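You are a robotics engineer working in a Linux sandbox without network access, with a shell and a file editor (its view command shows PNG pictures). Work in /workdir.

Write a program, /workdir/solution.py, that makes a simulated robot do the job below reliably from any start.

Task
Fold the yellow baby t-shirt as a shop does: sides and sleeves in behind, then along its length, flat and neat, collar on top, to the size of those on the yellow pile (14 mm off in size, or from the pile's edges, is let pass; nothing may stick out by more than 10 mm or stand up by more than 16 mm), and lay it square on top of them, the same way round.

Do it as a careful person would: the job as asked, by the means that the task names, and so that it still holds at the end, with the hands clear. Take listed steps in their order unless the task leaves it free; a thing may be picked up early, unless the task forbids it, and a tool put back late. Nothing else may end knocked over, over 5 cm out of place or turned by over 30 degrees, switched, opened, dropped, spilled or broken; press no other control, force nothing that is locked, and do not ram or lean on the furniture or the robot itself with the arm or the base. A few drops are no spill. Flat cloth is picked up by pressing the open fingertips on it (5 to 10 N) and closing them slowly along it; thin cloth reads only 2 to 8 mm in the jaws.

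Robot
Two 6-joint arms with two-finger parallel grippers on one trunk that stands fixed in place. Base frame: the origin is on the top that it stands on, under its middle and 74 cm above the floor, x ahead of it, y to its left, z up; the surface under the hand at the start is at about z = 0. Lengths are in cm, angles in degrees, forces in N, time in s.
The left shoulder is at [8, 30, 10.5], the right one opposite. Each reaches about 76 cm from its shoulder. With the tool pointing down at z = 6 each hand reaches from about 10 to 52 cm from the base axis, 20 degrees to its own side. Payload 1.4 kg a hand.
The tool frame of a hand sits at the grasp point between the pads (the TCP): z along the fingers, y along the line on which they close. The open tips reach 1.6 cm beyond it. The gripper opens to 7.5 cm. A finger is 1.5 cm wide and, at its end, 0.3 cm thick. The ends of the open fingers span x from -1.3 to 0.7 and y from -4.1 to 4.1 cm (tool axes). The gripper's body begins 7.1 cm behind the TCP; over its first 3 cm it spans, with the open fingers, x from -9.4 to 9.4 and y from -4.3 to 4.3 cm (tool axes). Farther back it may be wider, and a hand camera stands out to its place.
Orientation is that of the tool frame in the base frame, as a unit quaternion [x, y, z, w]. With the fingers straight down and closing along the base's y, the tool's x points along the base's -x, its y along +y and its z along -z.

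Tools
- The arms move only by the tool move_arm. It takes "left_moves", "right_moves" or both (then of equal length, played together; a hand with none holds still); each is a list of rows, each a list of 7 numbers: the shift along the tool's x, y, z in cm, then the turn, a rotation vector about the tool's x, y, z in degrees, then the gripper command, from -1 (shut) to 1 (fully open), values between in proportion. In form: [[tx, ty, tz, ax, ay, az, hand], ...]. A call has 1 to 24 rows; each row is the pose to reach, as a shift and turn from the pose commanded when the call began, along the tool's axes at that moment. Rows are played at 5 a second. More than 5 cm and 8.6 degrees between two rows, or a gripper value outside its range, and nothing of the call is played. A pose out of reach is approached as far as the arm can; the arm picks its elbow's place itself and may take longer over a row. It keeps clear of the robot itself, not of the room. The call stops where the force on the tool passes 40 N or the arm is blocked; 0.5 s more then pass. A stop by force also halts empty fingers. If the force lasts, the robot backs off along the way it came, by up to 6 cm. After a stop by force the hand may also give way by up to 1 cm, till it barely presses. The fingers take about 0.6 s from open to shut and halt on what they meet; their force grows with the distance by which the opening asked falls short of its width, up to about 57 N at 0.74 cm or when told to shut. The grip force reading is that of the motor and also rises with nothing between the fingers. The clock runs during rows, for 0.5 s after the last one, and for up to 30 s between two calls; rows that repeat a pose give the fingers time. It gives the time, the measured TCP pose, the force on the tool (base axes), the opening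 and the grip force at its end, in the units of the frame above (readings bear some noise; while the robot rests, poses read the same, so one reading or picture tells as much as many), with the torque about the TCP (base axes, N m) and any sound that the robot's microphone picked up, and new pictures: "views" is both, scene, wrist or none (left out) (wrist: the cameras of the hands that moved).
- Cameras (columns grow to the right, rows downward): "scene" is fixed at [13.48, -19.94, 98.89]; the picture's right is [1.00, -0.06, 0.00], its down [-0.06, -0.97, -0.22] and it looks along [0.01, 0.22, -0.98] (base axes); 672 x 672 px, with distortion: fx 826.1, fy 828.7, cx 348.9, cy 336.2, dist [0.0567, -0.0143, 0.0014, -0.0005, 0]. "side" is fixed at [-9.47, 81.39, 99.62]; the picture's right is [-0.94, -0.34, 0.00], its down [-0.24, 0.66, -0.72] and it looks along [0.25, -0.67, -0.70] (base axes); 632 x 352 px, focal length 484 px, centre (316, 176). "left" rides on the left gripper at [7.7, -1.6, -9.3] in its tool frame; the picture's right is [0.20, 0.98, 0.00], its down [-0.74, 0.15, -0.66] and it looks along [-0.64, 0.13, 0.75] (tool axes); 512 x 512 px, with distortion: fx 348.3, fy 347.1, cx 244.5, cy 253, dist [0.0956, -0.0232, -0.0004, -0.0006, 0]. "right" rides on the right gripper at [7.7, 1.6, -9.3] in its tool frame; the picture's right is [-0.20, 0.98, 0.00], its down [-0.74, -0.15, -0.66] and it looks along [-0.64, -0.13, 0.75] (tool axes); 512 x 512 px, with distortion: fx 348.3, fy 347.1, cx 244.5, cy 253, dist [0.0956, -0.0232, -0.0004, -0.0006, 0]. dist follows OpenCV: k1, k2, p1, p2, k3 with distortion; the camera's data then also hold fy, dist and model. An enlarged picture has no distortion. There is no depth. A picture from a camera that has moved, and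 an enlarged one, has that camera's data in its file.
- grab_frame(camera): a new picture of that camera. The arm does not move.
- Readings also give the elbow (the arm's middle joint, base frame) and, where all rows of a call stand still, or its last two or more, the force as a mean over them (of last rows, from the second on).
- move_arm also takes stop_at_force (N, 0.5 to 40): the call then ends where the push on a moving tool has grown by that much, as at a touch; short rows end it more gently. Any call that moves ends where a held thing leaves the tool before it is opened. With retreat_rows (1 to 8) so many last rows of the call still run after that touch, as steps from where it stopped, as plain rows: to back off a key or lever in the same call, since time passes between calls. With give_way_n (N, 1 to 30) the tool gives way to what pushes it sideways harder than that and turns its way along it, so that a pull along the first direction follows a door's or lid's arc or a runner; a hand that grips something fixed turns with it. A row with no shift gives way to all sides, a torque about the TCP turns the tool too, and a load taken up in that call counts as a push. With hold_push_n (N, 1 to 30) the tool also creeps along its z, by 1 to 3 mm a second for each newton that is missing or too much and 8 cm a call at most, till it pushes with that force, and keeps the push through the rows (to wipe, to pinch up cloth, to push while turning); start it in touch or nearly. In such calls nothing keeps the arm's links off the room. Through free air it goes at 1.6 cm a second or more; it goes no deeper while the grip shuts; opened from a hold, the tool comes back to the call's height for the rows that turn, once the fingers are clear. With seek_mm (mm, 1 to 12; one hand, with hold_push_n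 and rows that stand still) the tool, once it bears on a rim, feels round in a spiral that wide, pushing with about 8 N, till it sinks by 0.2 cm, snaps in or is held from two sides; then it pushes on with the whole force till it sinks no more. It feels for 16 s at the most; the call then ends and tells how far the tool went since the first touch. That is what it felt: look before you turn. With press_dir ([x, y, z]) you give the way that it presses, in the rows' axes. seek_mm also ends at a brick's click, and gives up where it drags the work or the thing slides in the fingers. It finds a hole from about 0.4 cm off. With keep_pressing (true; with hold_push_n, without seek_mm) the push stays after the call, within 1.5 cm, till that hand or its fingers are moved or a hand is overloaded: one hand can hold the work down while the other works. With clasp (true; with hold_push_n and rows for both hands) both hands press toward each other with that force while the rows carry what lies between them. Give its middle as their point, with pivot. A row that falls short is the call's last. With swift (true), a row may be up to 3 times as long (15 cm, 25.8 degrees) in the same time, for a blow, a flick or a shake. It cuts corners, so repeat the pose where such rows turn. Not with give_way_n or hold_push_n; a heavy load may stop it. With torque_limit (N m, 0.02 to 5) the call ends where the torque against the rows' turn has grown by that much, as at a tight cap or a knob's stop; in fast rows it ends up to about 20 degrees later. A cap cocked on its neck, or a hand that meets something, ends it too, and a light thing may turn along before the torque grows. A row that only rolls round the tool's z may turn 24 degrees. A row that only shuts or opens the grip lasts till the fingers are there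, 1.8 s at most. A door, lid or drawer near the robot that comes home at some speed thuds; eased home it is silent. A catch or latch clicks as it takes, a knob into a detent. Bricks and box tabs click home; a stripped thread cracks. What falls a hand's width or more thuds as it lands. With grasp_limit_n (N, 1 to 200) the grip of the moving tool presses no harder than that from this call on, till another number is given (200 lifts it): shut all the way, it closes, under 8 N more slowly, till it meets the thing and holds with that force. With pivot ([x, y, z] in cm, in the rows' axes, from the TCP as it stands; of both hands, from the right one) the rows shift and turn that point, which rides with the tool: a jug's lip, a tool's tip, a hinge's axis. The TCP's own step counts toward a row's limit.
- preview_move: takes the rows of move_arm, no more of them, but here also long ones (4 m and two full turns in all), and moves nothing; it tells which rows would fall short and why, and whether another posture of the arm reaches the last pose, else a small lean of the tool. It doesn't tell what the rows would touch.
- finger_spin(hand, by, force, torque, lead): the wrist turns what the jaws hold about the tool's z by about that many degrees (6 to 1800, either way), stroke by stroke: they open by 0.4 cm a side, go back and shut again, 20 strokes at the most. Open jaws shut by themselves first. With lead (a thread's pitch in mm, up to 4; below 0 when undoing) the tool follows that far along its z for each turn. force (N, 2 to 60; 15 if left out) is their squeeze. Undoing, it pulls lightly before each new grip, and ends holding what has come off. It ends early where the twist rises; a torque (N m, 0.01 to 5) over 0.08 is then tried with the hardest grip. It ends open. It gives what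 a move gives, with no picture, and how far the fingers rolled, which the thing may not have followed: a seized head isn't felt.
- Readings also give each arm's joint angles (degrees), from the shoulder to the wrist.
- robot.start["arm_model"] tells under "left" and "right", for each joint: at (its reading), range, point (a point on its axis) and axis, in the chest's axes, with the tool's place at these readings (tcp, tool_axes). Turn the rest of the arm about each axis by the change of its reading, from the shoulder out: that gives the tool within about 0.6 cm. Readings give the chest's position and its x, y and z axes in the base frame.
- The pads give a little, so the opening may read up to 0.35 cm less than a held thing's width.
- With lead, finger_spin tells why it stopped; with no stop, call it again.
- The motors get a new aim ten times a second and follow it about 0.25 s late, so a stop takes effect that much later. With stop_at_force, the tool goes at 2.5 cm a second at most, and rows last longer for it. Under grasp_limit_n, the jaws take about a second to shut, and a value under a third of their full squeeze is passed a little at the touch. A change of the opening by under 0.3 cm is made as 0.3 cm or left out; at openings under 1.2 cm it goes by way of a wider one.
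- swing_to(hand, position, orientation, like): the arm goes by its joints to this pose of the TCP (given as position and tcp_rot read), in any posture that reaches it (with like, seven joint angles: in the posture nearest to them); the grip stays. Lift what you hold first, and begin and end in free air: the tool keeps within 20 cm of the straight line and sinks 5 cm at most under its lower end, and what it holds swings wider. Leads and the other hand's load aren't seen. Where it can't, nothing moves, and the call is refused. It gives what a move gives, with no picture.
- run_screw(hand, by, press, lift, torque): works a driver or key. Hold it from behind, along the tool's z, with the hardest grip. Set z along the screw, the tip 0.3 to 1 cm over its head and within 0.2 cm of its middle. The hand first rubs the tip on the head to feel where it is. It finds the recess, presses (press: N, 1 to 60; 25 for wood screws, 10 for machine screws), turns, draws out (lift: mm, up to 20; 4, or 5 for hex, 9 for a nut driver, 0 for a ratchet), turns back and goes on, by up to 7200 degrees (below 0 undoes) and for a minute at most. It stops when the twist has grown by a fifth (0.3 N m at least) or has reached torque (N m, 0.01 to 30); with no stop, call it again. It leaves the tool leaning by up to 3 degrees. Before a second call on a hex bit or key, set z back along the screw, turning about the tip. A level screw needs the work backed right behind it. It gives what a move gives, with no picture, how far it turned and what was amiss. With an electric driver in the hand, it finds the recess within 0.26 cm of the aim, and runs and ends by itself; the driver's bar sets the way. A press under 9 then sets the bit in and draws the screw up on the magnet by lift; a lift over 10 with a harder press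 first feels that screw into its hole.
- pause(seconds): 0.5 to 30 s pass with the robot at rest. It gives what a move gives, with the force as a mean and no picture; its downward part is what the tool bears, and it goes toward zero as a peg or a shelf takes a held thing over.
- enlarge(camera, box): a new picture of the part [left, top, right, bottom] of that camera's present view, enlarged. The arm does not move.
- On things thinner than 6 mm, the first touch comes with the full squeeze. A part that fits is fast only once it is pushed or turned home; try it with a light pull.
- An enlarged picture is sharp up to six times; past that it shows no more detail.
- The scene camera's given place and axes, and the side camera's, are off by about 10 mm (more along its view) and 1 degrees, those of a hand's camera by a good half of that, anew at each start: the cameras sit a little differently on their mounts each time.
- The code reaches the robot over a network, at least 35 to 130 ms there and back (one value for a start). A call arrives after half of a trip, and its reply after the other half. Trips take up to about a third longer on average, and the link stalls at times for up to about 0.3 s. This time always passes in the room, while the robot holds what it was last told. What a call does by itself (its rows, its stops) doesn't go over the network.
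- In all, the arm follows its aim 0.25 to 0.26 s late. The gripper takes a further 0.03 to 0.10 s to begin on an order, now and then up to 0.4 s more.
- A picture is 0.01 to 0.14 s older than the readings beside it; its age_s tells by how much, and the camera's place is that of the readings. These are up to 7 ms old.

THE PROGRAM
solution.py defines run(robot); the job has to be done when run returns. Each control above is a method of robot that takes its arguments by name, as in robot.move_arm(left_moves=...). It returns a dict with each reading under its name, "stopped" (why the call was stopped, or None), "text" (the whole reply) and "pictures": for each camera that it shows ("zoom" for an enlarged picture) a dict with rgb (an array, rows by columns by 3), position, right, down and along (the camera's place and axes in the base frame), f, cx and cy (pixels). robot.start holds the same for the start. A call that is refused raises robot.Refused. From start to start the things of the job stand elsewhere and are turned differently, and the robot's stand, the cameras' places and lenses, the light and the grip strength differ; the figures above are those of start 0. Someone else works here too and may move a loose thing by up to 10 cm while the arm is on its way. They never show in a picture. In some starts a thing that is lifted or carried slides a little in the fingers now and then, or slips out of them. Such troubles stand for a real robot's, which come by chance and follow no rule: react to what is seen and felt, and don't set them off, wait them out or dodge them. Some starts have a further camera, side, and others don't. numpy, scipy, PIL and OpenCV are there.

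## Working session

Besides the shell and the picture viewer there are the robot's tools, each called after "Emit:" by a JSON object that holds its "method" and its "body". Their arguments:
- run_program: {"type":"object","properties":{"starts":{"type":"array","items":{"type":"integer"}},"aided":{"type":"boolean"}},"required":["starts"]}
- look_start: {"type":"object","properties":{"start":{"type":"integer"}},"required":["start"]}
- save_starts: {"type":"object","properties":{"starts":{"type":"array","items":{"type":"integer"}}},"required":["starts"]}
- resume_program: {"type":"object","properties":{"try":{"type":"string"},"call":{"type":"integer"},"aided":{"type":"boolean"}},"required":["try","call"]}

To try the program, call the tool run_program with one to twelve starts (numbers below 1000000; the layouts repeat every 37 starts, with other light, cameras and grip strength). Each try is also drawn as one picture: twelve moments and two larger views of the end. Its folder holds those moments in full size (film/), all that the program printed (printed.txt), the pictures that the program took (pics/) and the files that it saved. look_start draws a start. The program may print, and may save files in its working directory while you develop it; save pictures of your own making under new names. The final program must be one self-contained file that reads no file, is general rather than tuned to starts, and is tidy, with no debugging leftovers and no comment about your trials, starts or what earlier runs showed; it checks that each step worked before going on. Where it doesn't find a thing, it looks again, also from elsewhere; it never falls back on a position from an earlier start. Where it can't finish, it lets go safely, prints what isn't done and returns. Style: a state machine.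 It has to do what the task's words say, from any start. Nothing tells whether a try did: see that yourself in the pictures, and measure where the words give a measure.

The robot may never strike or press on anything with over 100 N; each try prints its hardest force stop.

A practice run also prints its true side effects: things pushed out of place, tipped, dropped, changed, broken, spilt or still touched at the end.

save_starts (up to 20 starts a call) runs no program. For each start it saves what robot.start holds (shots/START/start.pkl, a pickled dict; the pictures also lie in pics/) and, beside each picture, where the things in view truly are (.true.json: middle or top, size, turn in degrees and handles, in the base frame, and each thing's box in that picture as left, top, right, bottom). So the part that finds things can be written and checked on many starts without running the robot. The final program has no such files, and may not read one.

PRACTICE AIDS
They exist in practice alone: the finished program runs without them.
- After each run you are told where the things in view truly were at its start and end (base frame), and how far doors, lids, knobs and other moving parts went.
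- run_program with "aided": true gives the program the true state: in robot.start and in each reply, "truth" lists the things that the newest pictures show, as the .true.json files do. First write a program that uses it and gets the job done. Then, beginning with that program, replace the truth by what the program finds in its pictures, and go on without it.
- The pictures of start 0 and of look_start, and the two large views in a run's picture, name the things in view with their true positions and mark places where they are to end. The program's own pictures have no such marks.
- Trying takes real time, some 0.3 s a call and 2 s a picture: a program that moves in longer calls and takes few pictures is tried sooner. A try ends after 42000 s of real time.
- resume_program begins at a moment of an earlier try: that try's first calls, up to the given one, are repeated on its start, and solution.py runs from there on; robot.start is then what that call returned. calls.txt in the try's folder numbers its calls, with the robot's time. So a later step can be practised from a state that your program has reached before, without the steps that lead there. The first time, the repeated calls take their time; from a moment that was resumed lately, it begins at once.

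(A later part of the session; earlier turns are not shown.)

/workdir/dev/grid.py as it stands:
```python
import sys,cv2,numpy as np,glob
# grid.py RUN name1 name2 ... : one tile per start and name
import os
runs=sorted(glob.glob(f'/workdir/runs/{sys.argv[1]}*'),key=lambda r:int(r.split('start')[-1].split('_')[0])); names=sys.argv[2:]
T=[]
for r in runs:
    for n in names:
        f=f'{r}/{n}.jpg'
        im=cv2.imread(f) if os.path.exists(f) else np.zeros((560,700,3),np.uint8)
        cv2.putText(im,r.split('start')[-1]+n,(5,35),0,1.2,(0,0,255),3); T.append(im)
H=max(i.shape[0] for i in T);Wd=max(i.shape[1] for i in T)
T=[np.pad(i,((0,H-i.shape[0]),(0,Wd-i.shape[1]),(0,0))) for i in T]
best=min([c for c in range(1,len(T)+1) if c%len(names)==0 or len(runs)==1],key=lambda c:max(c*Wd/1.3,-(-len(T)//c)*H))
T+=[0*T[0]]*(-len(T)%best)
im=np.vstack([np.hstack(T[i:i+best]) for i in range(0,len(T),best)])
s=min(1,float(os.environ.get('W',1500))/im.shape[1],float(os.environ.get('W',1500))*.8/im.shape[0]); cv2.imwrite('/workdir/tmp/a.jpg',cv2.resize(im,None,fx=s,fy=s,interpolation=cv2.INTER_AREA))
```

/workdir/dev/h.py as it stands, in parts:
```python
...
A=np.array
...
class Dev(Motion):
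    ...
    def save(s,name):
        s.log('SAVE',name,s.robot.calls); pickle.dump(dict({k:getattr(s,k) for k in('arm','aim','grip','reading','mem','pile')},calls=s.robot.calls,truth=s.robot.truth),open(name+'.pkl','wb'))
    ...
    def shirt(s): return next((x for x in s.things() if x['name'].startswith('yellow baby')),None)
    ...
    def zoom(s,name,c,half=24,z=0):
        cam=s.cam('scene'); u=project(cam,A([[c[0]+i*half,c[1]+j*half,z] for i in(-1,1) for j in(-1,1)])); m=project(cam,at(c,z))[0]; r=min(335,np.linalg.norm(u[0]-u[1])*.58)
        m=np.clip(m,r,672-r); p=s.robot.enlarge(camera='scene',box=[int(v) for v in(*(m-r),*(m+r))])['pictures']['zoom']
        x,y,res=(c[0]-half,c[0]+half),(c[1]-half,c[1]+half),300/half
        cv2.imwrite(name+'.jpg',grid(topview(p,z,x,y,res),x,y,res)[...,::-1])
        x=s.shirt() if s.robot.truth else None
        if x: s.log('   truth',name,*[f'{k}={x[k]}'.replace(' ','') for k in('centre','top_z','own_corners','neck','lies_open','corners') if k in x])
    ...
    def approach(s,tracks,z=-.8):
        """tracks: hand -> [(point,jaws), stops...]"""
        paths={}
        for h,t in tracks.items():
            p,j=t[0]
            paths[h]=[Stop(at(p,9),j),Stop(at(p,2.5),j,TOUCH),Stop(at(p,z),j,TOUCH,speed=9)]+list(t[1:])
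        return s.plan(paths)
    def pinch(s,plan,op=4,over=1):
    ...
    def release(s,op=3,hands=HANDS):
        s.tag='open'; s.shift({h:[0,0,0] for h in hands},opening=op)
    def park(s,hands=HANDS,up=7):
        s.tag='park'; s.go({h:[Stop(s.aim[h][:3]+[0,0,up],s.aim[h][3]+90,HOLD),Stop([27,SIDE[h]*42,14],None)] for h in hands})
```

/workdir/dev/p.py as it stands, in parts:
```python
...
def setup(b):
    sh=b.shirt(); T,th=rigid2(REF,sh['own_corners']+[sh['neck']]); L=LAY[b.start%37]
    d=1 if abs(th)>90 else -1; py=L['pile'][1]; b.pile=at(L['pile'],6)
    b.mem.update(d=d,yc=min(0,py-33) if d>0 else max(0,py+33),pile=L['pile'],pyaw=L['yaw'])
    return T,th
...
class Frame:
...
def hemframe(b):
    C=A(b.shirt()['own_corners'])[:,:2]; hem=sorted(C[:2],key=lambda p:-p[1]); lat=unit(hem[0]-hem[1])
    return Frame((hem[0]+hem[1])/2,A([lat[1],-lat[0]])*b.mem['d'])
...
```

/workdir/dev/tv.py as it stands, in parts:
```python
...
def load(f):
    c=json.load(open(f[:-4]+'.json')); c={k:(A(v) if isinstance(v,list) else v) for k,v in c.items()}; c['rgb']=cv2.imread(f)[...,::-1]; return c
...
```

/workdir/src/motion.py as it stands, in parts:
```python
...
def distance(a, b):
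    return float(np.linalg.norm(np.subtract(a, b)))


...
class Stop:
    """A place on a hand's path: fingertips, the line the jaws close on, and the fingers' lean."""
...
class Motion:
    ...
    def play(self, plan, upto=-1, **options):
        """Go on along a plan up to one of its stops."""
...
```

Emit:
{"method": "run_program", "body": {"starts": [0,27,33,23,28,60,65,70], "aided": true}}

```text
start 0: the program ran to its end; ended at 42 s after 17 calls; force stops 0; side effects: none; picture: runs/019_start0/film.png
truly, at the start (base frame, cm): yellow baby t-shirt middle [20.5, 1.5, 1.7], its own corners (two of the hem, then the upper outer ends) [[21.0, 5.8, 0.2], [18.4, 2.6, 0.2], [28.9, -4.2, 0.2], [13.4, -1.0, 1.2]], the middle of its top edge [16.7, 9.4, 0.3], 35% lying open; folded baby t-shirt middle [22.5, -26.2, 5.0], turned -89.0 degrees; folded baby t-shirt middle [22.9, -26.9, 3.0], turned -88.0 degrees; folded baby t-shirt middle [23.2, -26.4, 1.0], turned -91.0 degrees; aloe sample pack middle [5.5, 54.5, 1.2], turned -86.0 degrees
truly, at the end (base frame, cm): yellow baby t-shirt middle [16.8, 7.1, 0.8], its own corners (two of the hem, then the upper outer ends) [[35.4, 11.7, 0.6], [22.5, -9.9, 0.7], [10.2, -9.5, 1.4], [19.2, 21.6, 1.6]], the middle of its top edge [17.7, 9.2, 1.7], 64% lying open; camomile sample pack middle [24.5, 54.5, 1.2], turned -88.0 degrees; folded baby t-shirt middle [22.5, -26.2, 5.0], turned -89.0 degrees; folded baby t-shirt middle [22.9, -26.9, 3.0], turned -88.0 degrees; folded baby t-shirt middle [23.2, -26.4, 1.0], turned -91.0 degrees; rose sample pack middle [15.0, 54.5, 1.2], turned -95.0 degrees; teal sample box right front ear middle [27.6, 73.6, 0.2], turned to -0.0 degrees (shut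 90.0, open 0.0)
truly, parts that move: teal sample box right front ear turns from 90 (shut) to 0 (open) degrees: -0 at the start, -0 to -0 on the way, -0 at the end

start 27: the program ran to its end; ended at 37 s after 17 calls; force stops 0; side effects: none; picture: runs/019_start27/film.png
truly, at the start (base frame, cm): yellow baby t-shirt middle [17.8, 2.9, 1.7], its own corners (two of the hem, then the upper outer ends) [[21.2, 5.6, 0.2], [17.1, 5.1, 0.2], [19.8, -7.1, 0.2], [11.0, 6.1, 1.2]], the middle of its top edge [20.7, 11.2, 0.3], 35% lying open; folded baby t-shirt middle [31.0, -23.9, 5.0], turned -124.0 degrees; folded baby t-shirt middle [30.6, -24.7, 3.0], turned -123.0 degrees; folded baby t-shirt middle [31.4, -24.3, 1.0], turned -125.0 degrees
truly, at the end (base frame, cm): yellow baby t-shirt middle [22.3, 16.4, 0.6], its own corners (two of the hem, then the upper outer ends) [[41.4, 22.1, 0.2], [33.1, -0.6, 1.1], [12.5, -0.3, 1.0], [21.2, 37.1, 1.6]], the middle of its top edge [19.1, 18.8, 0.6], 77% lying open; camomile sample pack middle [24.5, 54.5, 1.2], turned -88.0 degrees; folded baby t-shirt middle [31.0, -23.9, 5.0], turned -124.0 degrees; folded baby t-shirt middle [30.6, -24.7, 3.0], turned -123.0 degrees; rose sample pack middle [15.0, 54.5, 1.2], turned -95.0 degrees; folded baby t-shirt middle [31.4, -24.3, 1.0], turned -125.0 degrees; teal sample box inner wall middle [15.0, 68.2, 0.2], turned to -0.0 degrees (shut 90.0, open 0.0); teal sample box wall top middle [15.0, 70.9, 0.2], turned to -0.0 degrees (shut 90.0, open 0.0); teal sample box front wall middle [15.0, 73.7, 0.2], turned to -0.0 degrees (shut 90.0, open 0.0)
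truly, parts that move: teal sample box inner wall turns from 90 (shut) to 0 (open) degrees: -0 at the start, -0 to -0 on the way, -0 at the end; teal sample box wall top turns from 90 (shut) to 0 (open) degrees: -0 at the start, -0 to -0 on the way, -0 at the end; teal sample box front wall turns from 90 (shut) to 0 (open) degrees: -0 at the start, -0 to -0 on the way, -0 at the end

start 33: the program ran to its end; ended at 47 s after 21 calls; force stops 0; side effects: none; picture: runs/019_start33/film.png
truly, at the start (base frame, cm): yellow baby t-shirt middle [19.8, -1.3, 1.7], its own corners (two of the hem, then the upper outer ends) [[22.7, 1.9, 0.2], [18.7, 0.8, 0.2], [23.5, -10.8, 0.2], [12.5, 0.7, 1.2]], the middle of its top edge [21.2, 7.3, 0.3], 34% lying open; folded baby t-shirt middle [30.9, -31.1, 5.0], turned -118.0 degrees; folded baby t-shirt middle [30.6, -32.2, 3.0], turned -117.0 degrees; folded baby t-shirt middle [31.4, -31.8, 1.0], turned -120.0 degrees
truly, at the end (base frame, cm): yellow baby t-shirt middle [18.0, 2.1, 0.9], its own corners (two of the hem, then the upper outer ends) [[36.3, 6.4, 1.2], [22.9, -14.9, 0.6], [13.1, -13.7, 0.2], [15.4, 23.9, 1.5]], the middle of its top edge [18.6, 3.3, 1.4], 63% lying open; folded baby t-shirt middle [30.9, -31.1, 5.0], turned -118.0 degrees; folded baby t-shirt middle [30.6, -32.2, 3.0], turned -117.0 degrees; folded baby t-shirt middle [31.4, -31.8, 1.0], turned -120.0 degrees

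start 23: the program ran to its end; ended at 39 s after 21 calls; force stops 0; side effects: baby tee on the floor; picture: runs/019_start23/film.png
truly, at the start (base frame, cm): yellow baby t-shirt middle [20.3, 1.3, 1.7], its own corners (two of the hem, then the upper outer ends) [[18.5, -2.6, 0.2], [22.0, -0.4, 0.2], [14.2, 9.4, 0.2], [27.9, 1.4, 1.2]], the middle of its top edge [21.4, -7.4, 0.3], 34% lying open; folded baby t-shirt middle [24.9, 32.3, 5.0], turned 100.0 degrees; folded baby t-shirt middle [24.5, 32.4, 3.0], turned 101.0 degrees; folded baby t-shirt middle [24.1, 31.7, 1.0], turned 99.0 degrees
truly, at the end (base frame, cm): yellow baby t-shirt middle [48.7, -22.0, -72.8], its own corners (two of the hem, then the upper outer ends) [[44.9, -2.9, -73.1], [48.1, -19.7, -73.9], [43.8, -42.8, -73.1], [55.0, -8.1, -72.9]], the middle of its top edge [46.7, -26.8, -71.7], 36% lying open; folded baby t-shirt middle [24.9, 32.3, 5.0], turned 100.0 degrees; folded baby t-shirt middle [24.5, 32.4, 3.0], turned 101.0 degrees; folded baby t-shirt middle [24.1, 31.7, 1.0], turned 99.0 degrees; aloe sample pack middle [34.5, -54.5, 1.2], turned 94.0 degrees

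start 28: the program ran to its end; ended at 17 s after 4 calls; force stops 0; side effects: baby tee is still touched; picture: runs/019_start28/film.png
truly, at the start (base frame, cm): yellow baby t-shirt middle [16.7, 2.3, 1.7], its own corners (two of the hem, then the upper outer ends) [[14.9, -1.6, 0.2], [18.4, 0.6, 0.2], [10.6, 10.4, 0.2], [24.3, 2.4, 1.2]], the middle of its top edge [17.8, -6.4, 0.3], 34% lying open; folded baby t-shirt middle [25.1, 26.4, 5.0], turned 75.0 degrees; folded baby t-shirt middle [25.2, 28.0, 3.0], turned 76.0 degrees; folded baby t-shirt middle [24.5, 27.5, 1.0], turned 74.0 degrees
truly, at the end (base frame, cm): yellow baby t-shirt middle [15.6, -8.4, 15.6], its own corners (two of the hem, then the upper outer ends) [[15.0, -20.0, 1.6], [16.9, 2.6, 2.0], [17.7, 9.7, 21.6], [16.9, -23.3, 22.5]], the middle of its top edge [15.6, -8.4, 12.5], 19% lying open; folded baby t-shirt middle [25.1, 26.4, 5.0], turned 75.0 degrees; folded baby t-shirt middle [25.2, 28.0, 3.0], turned 76.0 degrees; folded baby t-shirt middle [24.5, 27.5, 1.0], turned 74.0 degrees
TROUBLE a pose is out of reach

start 60: the program ran to its end; ended at 40 s after 21 calls; force stops 0; side effects: baby tee is still touched; picture: runs/019_start60/film.png
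truly, at the start (base frame, cm): yellow baby t-shirt middle [20.3, 1.3, 1.7], its own corners (two of the hem, then the upper outer ends) [[18.5, -2.6, 0.2], [22.0, -0.4, 0.2], [14.2, 9.4, 0.2], [27.9, 1.4, 1.2]], the middle of its top edge [21.4, -7.4, 0.3], 34% lying open; folded baby t-shirt middle [24.9, 32.3, 5.0], turned 100.0 degrees; folded baby t-shirt middle [24.5, 32.4, 3.0], turned 101.0 degrees; folded baby t-shirt middle [24.1, 31.7, 1.0], turned 99.0 degrees; aloe sample pack middle [34.5, -54.5, 1.2], turned 94.0 degrees; rose sample pack middle [25.0, -54.5, 1.2], turned 85.0 degrees; camomile sample pack middle [15.5, -54.5, 1.2], turned 92.0 degrees; teal sample box inner wall middle [25.0, -68.2, 0.2], turned to -0.0 degrees (shut 90.0, open 0.0)
truly, at the end (base frame, cm): yellow baby t-shirt middle [29.9, -4.9, 0.8], its own corners (two of the hem, then the upper outer ends) [[19.8, -10.3, 2.1], [18.1, 7.5, 0.9], [36.4, 12.4, 0.7], [33.7, -20.0, 0.6]], the middle of its top edge [25.9, -4.8, 0.6], 52% lying open; folded baby t-shirt middle [24.1, 31.7, 1.0], turned 99.0 degrees; folded baby t-shirt middle [24.9, 32.3, 5.0], turned 100.0 degrees; folded baby t-shirt middle [24.5, 32.4, 3.0], turned 101.0 degrees; aloe sample pack middle [34.5, -54.5, 1.2], turned 94.0 degrees; rose sample pack middle [25.0, -54.5, 1.2], turned 85.0 degrees; camomile sample pack middle [15.5, -54.5, 1.2], turned 92.0 degrees
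truly, parts that move: teal sample box inner wall turns from 90 (shut) to 0 (open) degrees: -0 at the start, -0 to -0 on the way, -0 at the end; teal sample box wall top turns from 90 (shut) to 0 (open) degrees: -0 at the start, -0 to -0 on the way, -0 at the end; teal sample box front wall turns from 90 (shut) to 0 (open) degrees: -0 at the start, -0 to -0 on the way, -0 at the end; teal sample box right front ear turns from 90 (shut) to 0 (open) degrees: -0 at the start, -0 to -0 on the way, -0 at the end
TROUBLE pinch

start 65: the program ran to its end; ended at 17 s after 4 calls; force stops 0; side effects: baby tee is still touched; picture: runs/019_start65/film.png
truly, at the start (base frame, cm): yellow baby t-shirt middle [16.7, 2.3, 1.7], its own corners (two of the hem, then the upper outer ends) [[14.9, -1.6, 0.2], [18.4, 0.6, 0.2], [10.6, 10.4, 0.2], [24.3, 2.4, 1.2]], the middle of its top edge [17.8, -6.4, 0.3], 34% lying open; folded baby t-shirt middle [25.1, 26.4, 5.0], turned 75.0 degrees; folded baby t-shirt middle [25.2, 28.0, 3.0], turned 76.0 degrees; folded baby t-shirt middle [24.5, 27.5, 1.0], turned 74.0 degrees; camomile sample pack middle [15.5, -54.5, 1.2], turned 92.0 degrees
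truly, at the end (base frame, cm): yellow baby t-shirt middle [15.5, -8.1, 16.1], its own corners (two of the hem, then the upper outer ends) [[14.4, -20.1, 2.1], [16.2, 3.2, 2.7], [16.8, 9.4, 23.1], [16.7, -23.3, 22.5]], the middle of its top edge [15.6, -7.9, 13.1], 17% lying open; folded baby t-shirt middle [25.1, 26.4, 5.0], turned 75.0 degrees; folded baby t-shirt middle [25.2, 28.0, 3.0], turned 76.0 degrees; folded baby t-shirt middle [24.5, 27.5, 1.0], turned 74.0 degrees; camomile sample pack middle [15.5, -54.5, 1.2], turned 92.0 degrees; rose sample pack middle [25.0, -54.5, 1.2], turned 85.0 degrees
TROUBLE a pose is out of reach

start 70: the program ran to its end; ended at 44 s after 21 calls; force stops 0; side effects: none; picture: runs/019_start70/film.png
truly, at the start (base frame, cm): yellow baby t-shirt middle [19.8, -1.3, 1.7], its own corners (two of the hem, then the upper outer ends) [[22.7, 1.9, 0.2], [18.7, 0.8, 0.2], [23.5, -10.8, 0.2], [12.5, 0.7, 1.2]], the middle of its top edge [21.2, 7.3, 0.3], 34% lying open; folded baby t-shirt middle [30.9, -31.1, 5.0], turned -118.0 degrees; folded baby t-shirt middle [30.6, -32.2, 3.0], turned -117.0 degrees; folded baby t-shirt middle [31.4, -31.8, 1.0], turned -120.0 degrees
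truly, at the end (base frame, cm): yellow baby t-shirt middle [22.2, 7.4, 0.6], its own corners (two of the hem, then the upper outer ends) [[40.0, 18.5, 0.2], [37.1, -6.3, 1.2], [12.7, -10.3, 0.1], [16.1, 27.7, 1.4]], the middle of its top edge [18.1, 6.9, 0.6], 80% lying open; folded baby t-shirt middle [30.9, -31.1, 5.0], turned -118.0 degrees; folded baby t-shirt middle [30.6, -32.2, 3.0], turned -117.0 degrees; folded baby t-shirt middle [31.4, -31.8, 1.0], turned -120.0 degrees
```

```bash
cd /workdir && W=1400 python3 dev/grid.py 019 a m b; cat runs/019_start0/log.txt runs/019_start28/log.txt | cut -c1-250
```

```text
  plan cost=10.5 clash=-0.6 cpu=1.2
down #1 t=5.2 w=21 | l [11.5 -0.7  0.5] d=[-0.1  0.   1.3] [-90.   0.   0.] o=4.0 | r [32.1 -3.4  0.1] d=[0.1 0.2 0.9] [-50.   0.   0.] o=4.0
close #2 t=10.7 w=221 | l [12.1 -0.6  0.5] d=[0.5 0.1 1.3] [-90.   0.   0.] o=0.47 | r [32.1 -3.3  0. ] d=[0.1 0.3 0.8] [-50.   0.   0.] o=0.42
PINCH 0 1 ('left', 0.47) ('right', 0.42)
lay #3 t=15.3 w=368 | l [35.8 23.5 27.5] d=[-0.2 -1.  -0.5] [-75.  38.  -5.] o=0.45 | r [ 36.2 -10.   27.9] d=[ 0.2  0.9 -0.1] [42. 33. 16.] o=0.4
lay #4 t=19.4 w=521 | l [27.5 23.4  1.4] d=[ 0.5 -1.1 -0.1] [-90.   0.   0.] o=0.45 | r [27.7 -9.   1.5] d=[ 0.7  1.9 -0. ] [90.  0.  0.] o=0.4
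open #5 t=20.4 w=544 | l [27.3 24.   1.4] d=[ 0.3 -0.5 -0.1] [-90.   0.   0.] o=3.45 | r [ 27.3 -10.    1.4] d=[ 0.3  0.9 -0.1] [90.  0.  0.] o=3.5
  plan cost=2.3 clash=-2.7 cpu=0.3
park #6 t=23.2 w=572 | l [27.  42.1 14. ] d=[-0.   0.1 -0. ] [-90.   2.   1.] o=3.45 | r [ 26.7 -42.1  14. ] d=[-0.3 -0.1  0. ] [90.  2. -1.] o=3.5
   truth a centre=[31.9,7.6,0.7] top_z=3.1 own_corners=[[45.9,19.2,0.2],[43.7,-5.5,0.8],[27.3,-10.7,1.6],[25.4,21.6,0.4]] neck=[36.0,7.7,0.6] lies_open=0.62 corners=[[23.4,-9.1,0.7],[43.9,-5.7,1.6],[45.9,19.2,0.2],[25.3,25.5,0.9]]
SAVE s1 8
neck 8.840709971369913 crease 20.920354985684956
  plan cost=5.5 clash=-1.4 cpu=0.7
down #9 t=27.6 w=594 | l [32.1 22.8  0.2] d=[0.1 0.  1. ] [-95.   0.   0.] o=4.45 | r [29.4 -6.5  0.6] d=[0.  0.  1.4] [85.  0.  0.] o=4.5
close #10 t=33.2 w=765 | l [31.9 23.   0.2] d=[-0.1  0.2  1. ] [-95.   0.   0.] o=0.17 | r [29.3 -6.4  0.6] d=[-0.1  0.1  1.4] [85.  0.  0.] o=0.68
PINCH 0 1 ('left', 0.17) ('right', 0.68)
unflap #11 t=35.0 w=808 | l [20.8 24.6 11. ] d=[0.2 0.2 0. ] [-95.   0.   0.] o=0.17 | r [17.7 -5.7 10.6] d=[-0.2  0.4 -0.4] [85.  0.  0.] o=0.65
unflap #14 t=36.8 w=861 | l [14.8 25.1  1.3] d=[0.2 0.2 0.1] [-95. -32.   8.] o=0.17 | r [11.8 -5.2  1.4] d=[-0.   0.3  0.2] [85.  0.  0.] o=0.65
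open #15 t=37.8 w=884 | l [14.7 25.1  1.4] d=[0.1 0.2 0.2] [-95. -32.   8.] o=2.98 | r [11.9 -5.3  1.4] d=[0.  0.3 0.2] [85.  0.  0.] o=2.95
  plan cost=5.6 clash=-1.2 cpu=0.3
park #16 t=41.8 w=915 | l [27.  41.9 13.8] d=[ 0.  -0.1 -0.2] [-60.  -6.   9.] o=2.98 | r [ 26.8 -42.1  14. ] d=[-0.2 -0.1 -0. ] [75.  2. -1.] o=2.95
   truth b centre=[16.8,7.1,0.8] top_z=3.3 own_corners=[[35.4,11.7,0.6],[22.5,-9.9,0.7],[10.2,-9.5,1.4],[19.2,21.6,1.6]] neck=[17.7,9.2,1.7] lies_open=0.64 corners=[[5.8,-5.5,0.9],[22.6,-10.2,1.5],[35.4,11.7,0.6],[16.8,25.2,0.7]]
SAVE s2 17
  plan cost=43.7 clash=1.4 cpu=1.4
down #1 t=4.9 w=29 | l [ 7.5 10.8  0.6] d=[-0.  -0.   1.4] [-69.   0.  -8.] o=3.98 | r [26.   1.6  0.6] d=[0.1 0.  1.4] [71.  0.  0.] o=4.0
close #2 t=10.5 w=192 | l [ 7.5 10.7  0.5] d=[-0.  -0.1  1.3] [-69.   0.  -8.] o=0.26 | r [25.6  1.6  0.5] d=[-0.3  0.1  1.3] [71.  0.  0.] o=0.55
PINCH 0 1 ('left', 0.26) ('right', 0.55)
lay #3 t=14.4 w=291 | l [25.7 10.8 27.7] d=[-0.3 -0.3 -0.3] [-83.  22. -29.] o=0.22 | r [ 25.9 -24.1  27.9] d=[-0.1  0.2 -0.1] [ 9. 37.  8.] o=0.53
TROUBLE a pose is out of reach ['right hand out of reach, approached as far as the arm can: row 8 (row 8: joint 4 at its end (1 is at the shoulder); short by 0.3 cm and 3.0 degrees)']
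lay #4 t=16.6 w=343 | l [16.  10.4 22.5] d=[0. 0. 0.] [-90.   9. -25.] o=0.22 | r [ 16.3 -23.8  22.6] d=[0. 0. 0.] [27. 28. 15.] o=0.53
```

View /workdir/tmp/a.jpg

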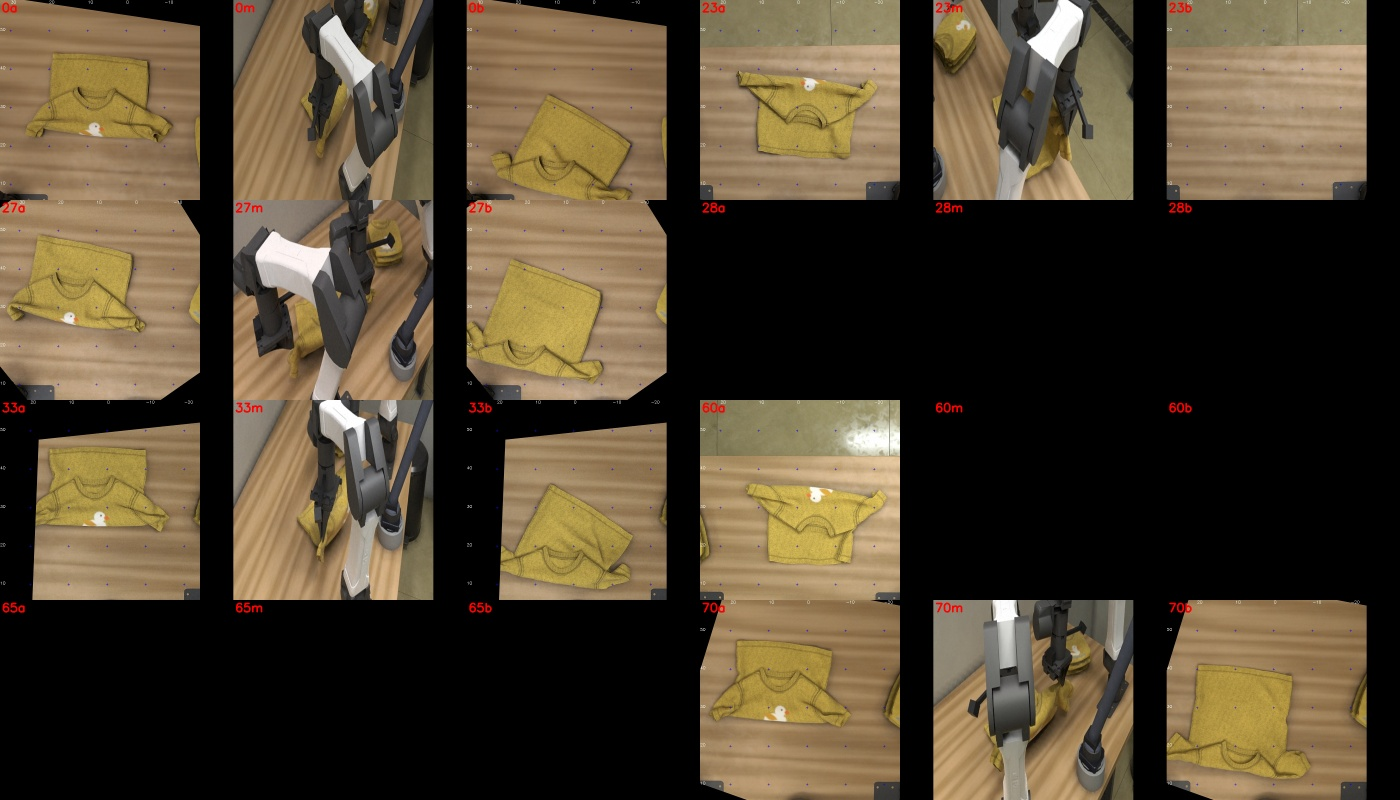

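```bash
cd /workdir && cat >> dev/p.py <<'E'

def pass1u(b,T,th,xh=None,travel=25,zr=1.5,dry=False,w=17.6):
    """lay face up, flap underneath. xh: where the hem is to end"""
    d,yc=b.mem['d'],b.mem['yc']; cuffs=[(T([32,-3.6]),40+th),(T([11.6,-.7]),th)]
    cuffs=dict(zip(HANDS,cuffs if d>0 else cuffs[::-1])); xh=xh or (41 if d>0 else 21); x1=xh-d*22; x0=x1+d*travel
    tr={}
    for h,(p,j) in cuffs.items():
        y=yc+SIDE[h]*w; top=A([36 if d>0 else 24,y]); mid=.5*p+.5*top
        tr[h]=[(p,j),Stop(at(p,5),j,HOLD),Stop(at(mid,15),None),Stop(at(top,27),None),Stop([x0,y,23],0),Stop([x0-d*travel*.45,y,13],0,HOLD),Stop([x1+d*2.5,y,3],0,HOLD,speed=16),Stop([x1,y,zr],0,HOLD,speed=12)]
    plan=b.approach(tr)
    if dry: return plan
    b.pinch(plan); b.tag='lay'; b.play(plan,5); b.play(plan); b.release(3.5); b.park()
def turn(b,xc=None,drag=2,op=4,zr=1.0,inset=(1.8,1.3),R=19.7,incl=20,dry=False):
    d=b.mem['d']; F=hemframe(b); F=Frame(F.o,-F.up); C=A(b.shirt()['own_corners'])[:,:2]; w=distance(C[0],C[1])/2-inset[1]
    xc=xc or (32 if d>0 else 29); yc=b.mem['yc']; G=Frame([xc,yc],A([-d,0.])); tr={}
    for h in HANDS:
        l=SIDE[h]*(11.3+.2); arc=lambda a,k=1,e=0:G(l,e-R*k*np.cos(np.radians(a)),zr+R*k*np.sin(np.radians(a)))
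        p=F(SIDE[h]*w,inset[0])
        tr[h]=[(p[:2],F.a+90),Stop(p+[0,0,2.5],F.a+90,HOLD),Stop(arc(incl),90,HOLD,speed=15)]+[Stop(arc(a,k,e),90,HOLD) for a,k,e in((50,.97,0),(90,.93,0),(130,.97,0),(160,1,drag/2))]+[Stop(arc(180,1,drag),90,HOLD,speed=12)]
    plan=b.approach(tr)
    if dry: return plan
    b.pinch(plan,op); b.tag='turn'; b.play(plan); b.release(3); b.park()
E
cat > solution.py <<'E'
import sys; sys.path.insert(0,'/workdir/dev')
from p import *
@safe
def run(robot):
    b=Dev(robot)
    T,th=setup(b); c=[30,b.mem['yc']]
    pass1u(b,T,th); b.zoom('a',c,26); b.save('s1')
    turn(b); b.zoom('b',c,26); b.save('s2')
E
cat > tmp/t.py <<'E'
import sys; sys.path.insert(0,'/workdir/dev')
from p import *
import json,glob
os.chdir('/workdir/tmp')
class R: Refused=Exception
def fake(n):
    r=R(); r.start=pickle.load(open(f'/workdir/shots/{n}/start.pkl','rb')); T=[]
    for f in glob.glob(f'/workdir/shots/{n}/pics/*.true.json'):
        t=json.load(open(f)); T+=t['things'] if isinstance(t,dict) else t
    r.start['truth']=T; b=Dev(r); b.start=n; return b
if __name__=='__main__':
  for n in [0,33,23,28,27,31,34,2,11,14,19,22,29,32,30,18]:
    b=fake(n); p=pass1u(b,*setup(b),dry=True); d,yc=b.mem['d'],b.mem['yc']; xh=41 if d>0 else 21
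    b.shirt()['own_corners'][:2]=[[xh,yc+12.6,0],[xh,yc-12.6,0]]; q=turn(b,dry=True)
    print(n,d,round(yc),round(p.cost,1),round(p.clash,1),'|',round(q.cost,1),round(q.clash,1))
E
python3 tmp/t.py
```

```text
0 -1 7 12.3 -0.6 | 10.0 -1.4
33 -1 2 13.5 -1.5 | 8.6 -1.7
23 1 -1 2.4 -1.4 | 11.2 -1.7
28 1 -7 4.3 -1.1 | 15.4 -1.1
27 -1 9 12.3 -0.5 | 13.0 -1.3
31 -1 9 15.3 -0.5 | 12.7 -1.4
34 -1 5 10.6 -1.2 | 9.3 -1.5
2 -1 1 8.8 -1.3 | 8.6 -1.4
11 1 0 13.3 -1.0 | 11.2 -1.8
14 1 0 6.2 -1.5 | 11.2 -1.8
19 1 0 3.3 -1.5 | 11.2 -1.8
22 1 -1 3.4 -1.5 | 11.2 -1.6
29 -1 2 12.8 -0.9 | 8.6 -1.7
32 -1 0 9.1 -1.5 | 8.5 -1.5
30 1 -1 15.2 -0.7 | 11.2 -1.7
18 1 0 5.0 -1.5 | 11.2 -1.8
```

Emit:
{"method": "run_program", "body": {"starts": [0,27,33,23,28,31,19,30], "aided": true}}

```text
start 0: the program ran to its end; ended at 45 s after 15 calls; force stops 0; side effects: none; picture: runs/020_start0/film.png
truly, at the start (base frame, cm): yellow baby t-shirt middle [20.5, 1.5, 1.7], its own corners (two of the hem, then the upper outer ends) [[21.0, 5.8, 0.2], [18.4, 2.6, 0.2], [28.9, -4.2, 0.2], [13.4, -1.0, 1.2]], the middle of its top edge [16.7, 9.4, 0.3], 35% lying open; folded baby t-shirt middle [22.5, -26.2, 5.0], turned -89.0 degrees; folded baby t-shirt middle [22.9, -26.9, 3.0], turned -88.0 degrees; folded baby t-shirt middle [23.2, -26.4, 1.0], turned -91.0 degrees; aloe sample pack middle [5.5, 54.5, 1.2], turned -86.0 degrees
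truly, at the end (base frame, cm): yellow baby t-shirt middle [42.4, 9.3, 0.7], its own corners (two of the hem, then the upper outer ends) [[49.3, 16.5, 1.3], [49.9, 0.3, 0.8], [36.3, -7.0, 0.4], [36.3, 21.5, 0.9]], the middle of its top edge [28.2, 10.9, 0.2], 72% lying open; folded baby t-shirt middle [22.5, -26.2, 5.0], turned -89.0 degrees; folded baby t-shirt middle [22.9, -26.9, 3.0], turned -88.0 degrees; rose sample pack middle [15.0, 54.5, 1.2], turned -95.0 degrees; folded baby t-shirt middle [23.2, -26.4, 1.0], turned -91.0 degrees

start 27: the program ran to its end; ended at 42 s after 15 calls; force stops 0; side effects: none; picture: runs/020_start27/film.png
truly, at the start (base frame, cm): yellow baby t-shirt middle [17.8, 2.9, 1.7], its own corners (two of the hem, then the upper outer ends) [[21.2, 5.6, 0.2], [17.1, 5.1, 0.2], [19.8, -7.1, 0.2], [11.0, 6.1, 1.2]], the middle of its top edge [20.7, 11.2, 0.3], 35% lying open; folded baby t-shirt middle [31.0, -23.9, 5.0], turned -124.0 degrees; folded baby t-shirt middle [30.6, -24.7, 3.0], turned -123.0 degrees; folded baby t-shirt middle [31.4, -24.3, 1.0], turned -125.0 degrees
truly, at the end (base frame, cm): yellow baby t-shirt middle [45.9, 8.2, 0.8], its own corners (two of the hem, then the upper outer ends) [[48.4, 20.6, 1.3], [48.6, -1.3, 0.5], [41.1, -10.4, 0.1], [42.2, 24.6, 0.1]], the middle of its top edge [32.8, 8.8, 1.5], 62% lying open; camomile sample pack middle [24.5, 54.5, 1.2], turned -88.0 degrees; folded baby t-shirt middle [31.0, -23.9, 5.0], turned -124.0 degrees; folded baby t-shirt middle [30.6, -24.7, 3.0], turned -123.0 degrees; rose sample pack middle [15.0, 54.5, 1.2], turned -95.0 degrees; folded baby t-shirt middle [31.4, -24.3, 1.0], turned -125.0 degrees

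start 33: the program ran to its end; ended at 46 s after 12 calls; force stops 0; side effects: baby tee is still touched; picture: runs/020_start33/film.png
truly, at the start (base frame, cm): yellow baby t-shirt middle [19.8, -1.3, 1.7], its own corners (two of the hem, then the upper outer ends) [[22.7, 1.9, 0.2], [18.7, 0.8, 0.2], [23.5, -10.8, 0.2], [12.5, 0.7, 1.2]], the middle of its top edge [21.2, 7.3, 0.3], 34% lying open; folded baby t-shirt middle [30.9, -31.1, 5.0], turned -118.0 degrees; folded baby t-shirt middle [30.6, -32.2, 3.0], turned -117.0 degrees; folded baby t-shirt middle [31.4, -31.8, 1.0], turned -120.0 degrees
truly, at the end (base frame, cm): yellow baby t-shirt middle [43.0, -0.5, 0.6], its own corners (two of the hem, then the upper outer ends) [[49.8, 11.1, 0.1], [48.1, -9.5, 1.1], [37.0, -18.8, 0.1], [37.3, 19.2, 0.8]], the middle of its top edge [28.2, -0.2, 0.7], 74% lying open; folded baby t-shirt middle [31.4, -31.8, 1.0], turned -120.0 degrees; folded baby t-shirt middle [30.9, -31.1, 5.0], turned -118.0 degrees; folded baby t-shirt middle [30.6, -32.2, 3.0], turned -117.0 degrees
TROUBLE a pose is out of reach

start 23: the program ran to its end; ended at 41 s after 16 calls; force stops 0; side effects: none; picture: runs/020_start23/film.png
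truly, at the start (base frame, cm): yellow baby t-shirt middle [20.3, 1.3, 1.7], its own corners (two of the hem, then the upper outer ends) [[18.5, -2.6, 0.2], [22.0, -0.4, 0.2], [14.2, 9.4, 0.2], [27.9, 1.4, 1.2]], the middle of its top edge [21.4, -7.4, 0.3], 34% lying open; folded baby t-shirt middle [24.9, 32.3, 5.0], turned 100.0 degrees; folded baby t-shirt middle [24.5, 32.4, 3.0], turned 101.0 degrees; folded baby t-shirt middle [24.1, 31.7, 1.0], turned 99.0 degrees
truly, at the end (base frame, cm): yellow baby t-shirt middle [21.4, -4.2, 0.9], its own corners (two of the hem, then the upper outer ends) [[19.0, -2.6, 0.6], [13.7, 8.9, 0.6], [25.5, 12.4, 0.2], [33.7, -16.0, 0.9]], the middle of its top edge [33.6, -7.3, 0.2], 56% lying open; folded baby t-shirt middle [24.9, 32.3, 5.0], turned 100.0 degrees; folded baby t-shirt middle [24.5, 32.4, 3.0], turned 101.0 degrees; folded baby t-shirt middle [24.1, 31.7, 1.0], turned 99.0 degrees; rose sample pack middle [25.0, -54.5, 1.2], turned 85.0 degrees; aloe sample pack middle [34.5, -54.5, 1.2], turned 94.0 degrees; camomile sample pack middle [15.5, -54.5, 1.2], turned 92.0 degrees; teal sample box inner wall middle [25.0, -68.2, 0.2], turned to -0.0 degrees (shut 90.0, open 0.0); teal sample box wall top middle [25.0, -70.9, 0.2], turned to -0.0 degrees (shut 90.0, open 0.0); teal sample box front wall middle [25.0, -73.7, 0.2], turned to -0.0 degrees (shut 90.0, open 0.0); teal sample box left front ear middle [37.6, -73.6, 0.2], turned to -0.0 degrees (shut 90.0, open 0.0)
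truly, parts that move: teal sample box inner wall turns from 90 (shut) to 0 (open) degrees: -0 at the start, -0 to -0 on the way, -0 at the end; teal sample box wall top turns from 90 (shut) to 0 (open) degrees: -0 at the start, -0 to -0 on the way, -0 at the end; teal sample box front wall turns from 90 (shut) to 0 (open) degrees: -0 at the start, -0 to -0 on the way, -0 at the end; teal sample box left front ear turns from 90 (shut) to 0 (open) degrees: -0 at the start, -0 to -0 on the way, -0 at the end

start 28: the program ran to its end; ended at 44 s after 15 calls; force stops 0; side effects: none; picture: runs/020_start28/film.png
truly, at the start (base frame, cm): yellow baby t-shirt middle [16.7, 2.3, 1.7], its own corners (two of the hem, then the upper outer ends) [[14.9, -1.6, 0.2], [18.4, 0.6, 0.2], [10.6, 10.4, 0.2], [24.3, 2.4, 1.2]], the middle of its top edge [17.8, -6.4, 0.3], 34% lying open; folded baby t-shirt middle [25.1, 26.4, 5.0], turned 75.0 degrees; folded baby t-shirt middle [25.2, 28.0, 3.0], turned 76.0 degrees; folded baby t-shirt middle [24.5, 27.5, 1.0], turned 74.0 degrees
truly, at the end (base frame, cm): yellow baby t-shirt middle [22.0, -7.2, 0.5], its own corners (two of the hem, then the upper outer ends) [[12.2, -17.6, 1.2], [13.2, 5.5, 1.0], [30.0, 11.6, 1.2], [28.4, -26.7, 0.9]], the middle of its top edge [37.2, -8.3, 0.2], 84% lying open; folded baby t-shirt middle [25.1, 26.4, 5.0], turned 75.0 degrees; folded baby t-shirt middle [25.2, 28.0, 3.0], turned 76.0 degrees; rose sample pack middle [25.0, -54.5, 1.2], turned 85.0 degrees; aloe sample pack middle [34.5, -54.5, 1.2], turned 94.0 degrees; folded baby t-shirt middle [24.5, 27.5, 1.0], turned 74.0 degrees; camomile sample pack middle [15.5, -54.5, 1.2], turned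 92.0 degrees; teal sample box inner wall middle [25.0, -68.2, 0.2], turned to -0.0 degrees (shut 90.0, open 0.0); teal sample box wall top middle [25.0, -70.9, 0.2], turned to -0.0 degrees (shut 90.0, open 0.0); teal sample box front wall middle [25.0, -73.7, 0.2], turned to -0.0 degrees (shut 90.0, open 0.0); teal sample box left front ear middle [37.6, -73.6, 0.2], turned to -0.0 degrees (shut 90.0, open 0.0)
truly, parts that move: teal sample box inner wall turns from 90 (shut) to 0 (open) degrees: -0 at the start, -0 to -0 on the way, -0 at the end; teal sample box wall top turns from 90 (shut) to 0 (open) degrees: -0 at the start, -0 to -0 on the way, -0 at the end; teal sample box front wall turns from 90 (shut) to 0 (open) degrees: -0 at the start, -0 to -0 on the way, -0 at the end; teal sample box left front ear turns from 90 (shut) to 0 (open) degrees: -0 at the start, -0 to -0 on the way, -0 at the end

start 31: the program ran to its end; ended at 33 s after 13 calls; force stops 0; side effects: baby tee is still touched; picture: runs/020_start31/film.png
truly, at the start (base frame, cm): yellow baby t-shirt middle [21.0, 4.8, 1.7], its own corners (two of the hem, then the upper outer ends) [[22.4, 8.9, 0.2], [19.2, 6.3, 0.2], [27.9, -2.6, 0.2], [13.5, 4.0, 1.2]], the middle of its top edge [19.0, 13.4, 0.3], 35% lying open; folded baby t-shirt middle [30.5, -24.1, 5.0], turned -99.0 degrees; folded baby t-shirt middle [30.5, -25.4, 3.0], turned -98.0 degrees; folded baby t-shirt middle [31.1, -25.1, 1.0], turned -101.0 degrees; camomile sample pack middle [24.5, 54.5, 1.2], turned -88.0 degrees; rose sample pack middle [15.0, 54.5, 1.2], turned -95.0 degrees
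truly, at the end (base frame, cm): yellow baby t-shirt middle [20.9, 4.9, 1.6], its own corners (two of the hem, then the upper outer ends) [[22.4, 8.9, 0.2], [19.1, 6.4, 0.2], [27.9, -2.6, 0.2], [13.6, 3.7, 0.1]], the middle of its top edge [19.0, 13.3, 0.2], 34% lying open; folded baby t-shirt middle [31.1, -25.1, 1.0], turned -101.0 degrees; folded baby t-shirt middle [30.5, -24.1, 5.0], turned -99.0 degrees; folded baby t-shirt middle [30.5, -25.4, 3.0], turned -98.0 degrees
TROUBLE pinch

start 19: the program ran to its end; ended at 42 s after 14 calls; force stops 0; side effects: none; picture: runs/020_start19/film.png
truly, at the start (base frame, cm): yellow baby t-shirt middle [26.4, 3.5, 1.7], its own corners (two of the hem, then the upper outer ends) [[23.5, 0.3, 0.2], [27.5, 1.4, 0.2], [22.8, 13.0, 0.2], [33.7, 1.5, 1.2]], the middle of its top edge [25.0, -5.1, 0.3], 35% lying open; folded baby t-shirt middle [31.6, 39.1, 5.0], turned 112.0 degrees; folded baby t-shirt middle [31.2, 39.3, 3.0], turned 113.0 degrees; folded baby t-shirt middle [30.9, 38.4, 1.0], turned 111.0 degrees; aloe sample pack middle [39.5, -44.5, 1.2], turned 94.0 degrees; rose sample pack middle [30.0, -44.5, 1.2], turned 85.0 degrees
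truly, at the end (base frame, cm): yellow baby t-shirt middle [21.1, 0.6, 0.6], its own corners (two of the hem, then the upper outer ends) [[11.1, -12.1, 1.5], [14.6, 9.5, 0.9], [27.0, 20.3, 0.2], [28.1, -17.7, 1.3]], the middle of its top edge [36.3, 1.5, 0.7], 79% lying open; folded baby t-shirt middle [31.6, 39.1, 5.0], turned 112.0 degrees; folded baby t-shirt middle [31.2, 39.3, 3.0], turned 113.0 degrees; rose sample pack middle [30.0, -44.5, 1.2], turned 85.0 degrees; folded baby t-shirt middle [30.9, 38.4, 1.0], turned 111.0 degrees; camomile sample pack middle [20.5, -44.5, 1.2], turned 92.0 degrees; aloe sample pack middle [39.5, -44.5, 1.2], turned 94.0 degrees; teal sample box inner wall middle [30.0, -58.2, 0.2], turned to -0.0 degrees (shut 90.0, open 0.0); teal sample box wall top middle [30.0, -60.9, 0.2], turned to -0.0 degrees (shut 90.0, open 0.0); teal sample box front wall middle [30.0, -63.7, 0.2], turned to -0.0 degrees (shut 90.0, open 0.0); teal sample box right front ear middle [17.4, -63.6, 0.2], turned to -0.0 degrees (shut 90.0, open 0.0); teal sample box left front ear middle [42.6, -63.6, 0.2], turned to -0.0 degrees (shut 90.0, open 0.0); teal sample box middle [30.0, -74.8, 0.2], turned -180.0 degrees; teal sample box right side middle [17.4, -74.8, 0.2], turned to 0.0 degrees (shut 90.0, open 0.0)
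truly, parts that move: teal sample box inner wall turns from 90 (shut) to 0 (open) degrees: -0 at the start, -0 to -0 on the way, -0 at the end; teal sample box wall top turns from 90 (shut) to 0 (open) degrees: -0 at the start, -0 to -0 on the way, -0 at the end; teal sample box front wall turns from 90 (shut) to 0 (open) degrees: -0 at the start, -0 to -0 on the way, -0 at the end; teal sample box right front ear turns from 90 (shut) to 0 (open) degrees: -0 at the start, -0 to -0 on the way, -0 at the end; teal sample box left front ear turns from 90 (shut) to 0 (open) degrees: -0 at the start, -0 to -0 on the way, -0 at the end; teal sample box right side turns from 90 (shut) to 0 (open) degrees: 0 at the start, 0 to 0 on the way, 0 at the end

start 30: the program ran to its end; ended at 34 s after 14 calls; force stops 0; side effects: none; picture: runs/020_start30/film.png
truly, at the start (base frame, cm): yellow baby t-shirt middle [25.5, 9.6, 1.7], its own corners (two of the hem, then the upper outer ends) [[23.7, 5.7, 0.2], [27.2, 8.0, 0.2], [19.1, 17.5, 0.2], [33.0, 10.0, 1.2]], the middle of its top edge [26.8, 1.0, 0.3], 35% lying open; folded baby t-shirt middle [27.3, 31.6, 5.0], turned 107.0 degrees; folded baby t-shirt middle [26.9, 31.8, 3.0], turned 109.0 degrees; folded baby t-shirt middle [26.5, 31.0, 1.0], turned 106.0 degrees; aloe sample pack middle [39.5, -49.5, 1.2], turned 94.0 degrees
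truly, at the end (base frame, cm): yellow baby t-shirt middle [20.4, -0.5, 0.5], its own corners (two of the hem, then the upper outer ends) [[12.4, -12.5, 1.3], [12.1, 10.4, 2.1], [26.8, 18.5, 0.1], [28.9, -13.7, 1.8]], the middle of its top edge [35.6, -0.5, 0.3], 80% lying open; folded baby t-shirt middle [27.3, 31.6, 5.0], turned 107.0 degrees; folded baby t-shirt middle [26.9, 31.8, 3.0], turned 109.0 degrees; rose sample pack middle [30.0, -49.5, 1.2], turned 85.0 degrees; camomile sample pack middle [20.5, -49.5, 1.2], turned 92.0 degrees; folded baby t-shirt middle [26.5, 31.0, 1.0], turned 106.0 degrees; aloe sample pack middle [39.5, -49.5, 1.2], turned 94.0 degrees; teal sample box inner wall middle [30.0, -63.2, 0.2], turned to -0.0 degrees (shut 90.0, open 0.0); teal sample box wall top middle [30.0, -65.9, 0.2], turned to -0.0 degrees (shut 90.0, open 0.0); teal sample box front wall middle [30.0, -68.7, 0.2], turned to -0.0 degrees (shut 90.0, open 0.0); teal sample box middle [30.0, -79.8, 0.2], turned -180.0 degrees; teal sample box left side middle [42.6, -79.8, 0.2], turned to 0.0 degrees (shut 90.0, open 0.0)
truly, parts that move: teal sample box inner wall turns from 90 (shut) to 0 (open) degrees: -0 at the start, -0 to -0 on the way, -0 at the end; teal sample box wall top turns from 90 (shut) to 0 (open) degrees: -0 at the start, -0 to -0 on the way, -0 at the end; teal sample box front wall turns from 90 (shut) to 0 (open) degrees: -0 at the start, -0 to -0 on the way, -0 at the end; teal sample box left side turns from 90 (shut) to 0 (open) degrees: 0 at the start, 0 to 0 on the way, 0 at the end
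```

```bash
cd /workdir && W=1400 python3 dev/grid.py 020 a b; grep -h -E "PINCH|TROUBLE" runs/020*/log.txt | cut -c1-200
```

```text
PINCH 0 1 ('left', 0.47) ('right', 0.42)
PINCH 0 1 ('left', 0.4) ('right', 0.28)
PINCH 0 1 ('left', 0.42) ('right', 0.49)
PINCH 0 1 ('left', 0.27) ('right', 0.27)
PINCH 0 1 ('left', 0.32) ('right', 0.46)
PINCH 0 1 ('left', 0.23) ('right', 0.25)
PINCH 0 1 ('left', 0.49) ('right', 0.4)
PINCH 0 1 ('left', 0.23) ('right', 0.33)
PINCH 0 1 ('left', 0.31) ('right', 0.55)
PINCH 0 1 ('left', 0.22) ('right', 0.29)
PINCH 0 1 ('left', 0.3) ('right', 0.39)
PINCH 0 1 ('left', 0.3) ('right', 0.27)
PINCH 0 1 ('left', 0.61) ('right', 0.0)
PINCH 1 1 ('right', 0.06)
PINCH 2 1 ('right', 0.0)
PINCH 0 1 ('left', 0.33) ('right', 0.41)
PINCH 0 1 ('left', 0.22) ('right', 0.41)
TROUBLE a pose is out of reach ["left hand out of reach, approached as far as the arm can: row 1 (row 1: the arm can't take that pose from this posture; short by 0.0 cm and 3.0 degrees)"]
```

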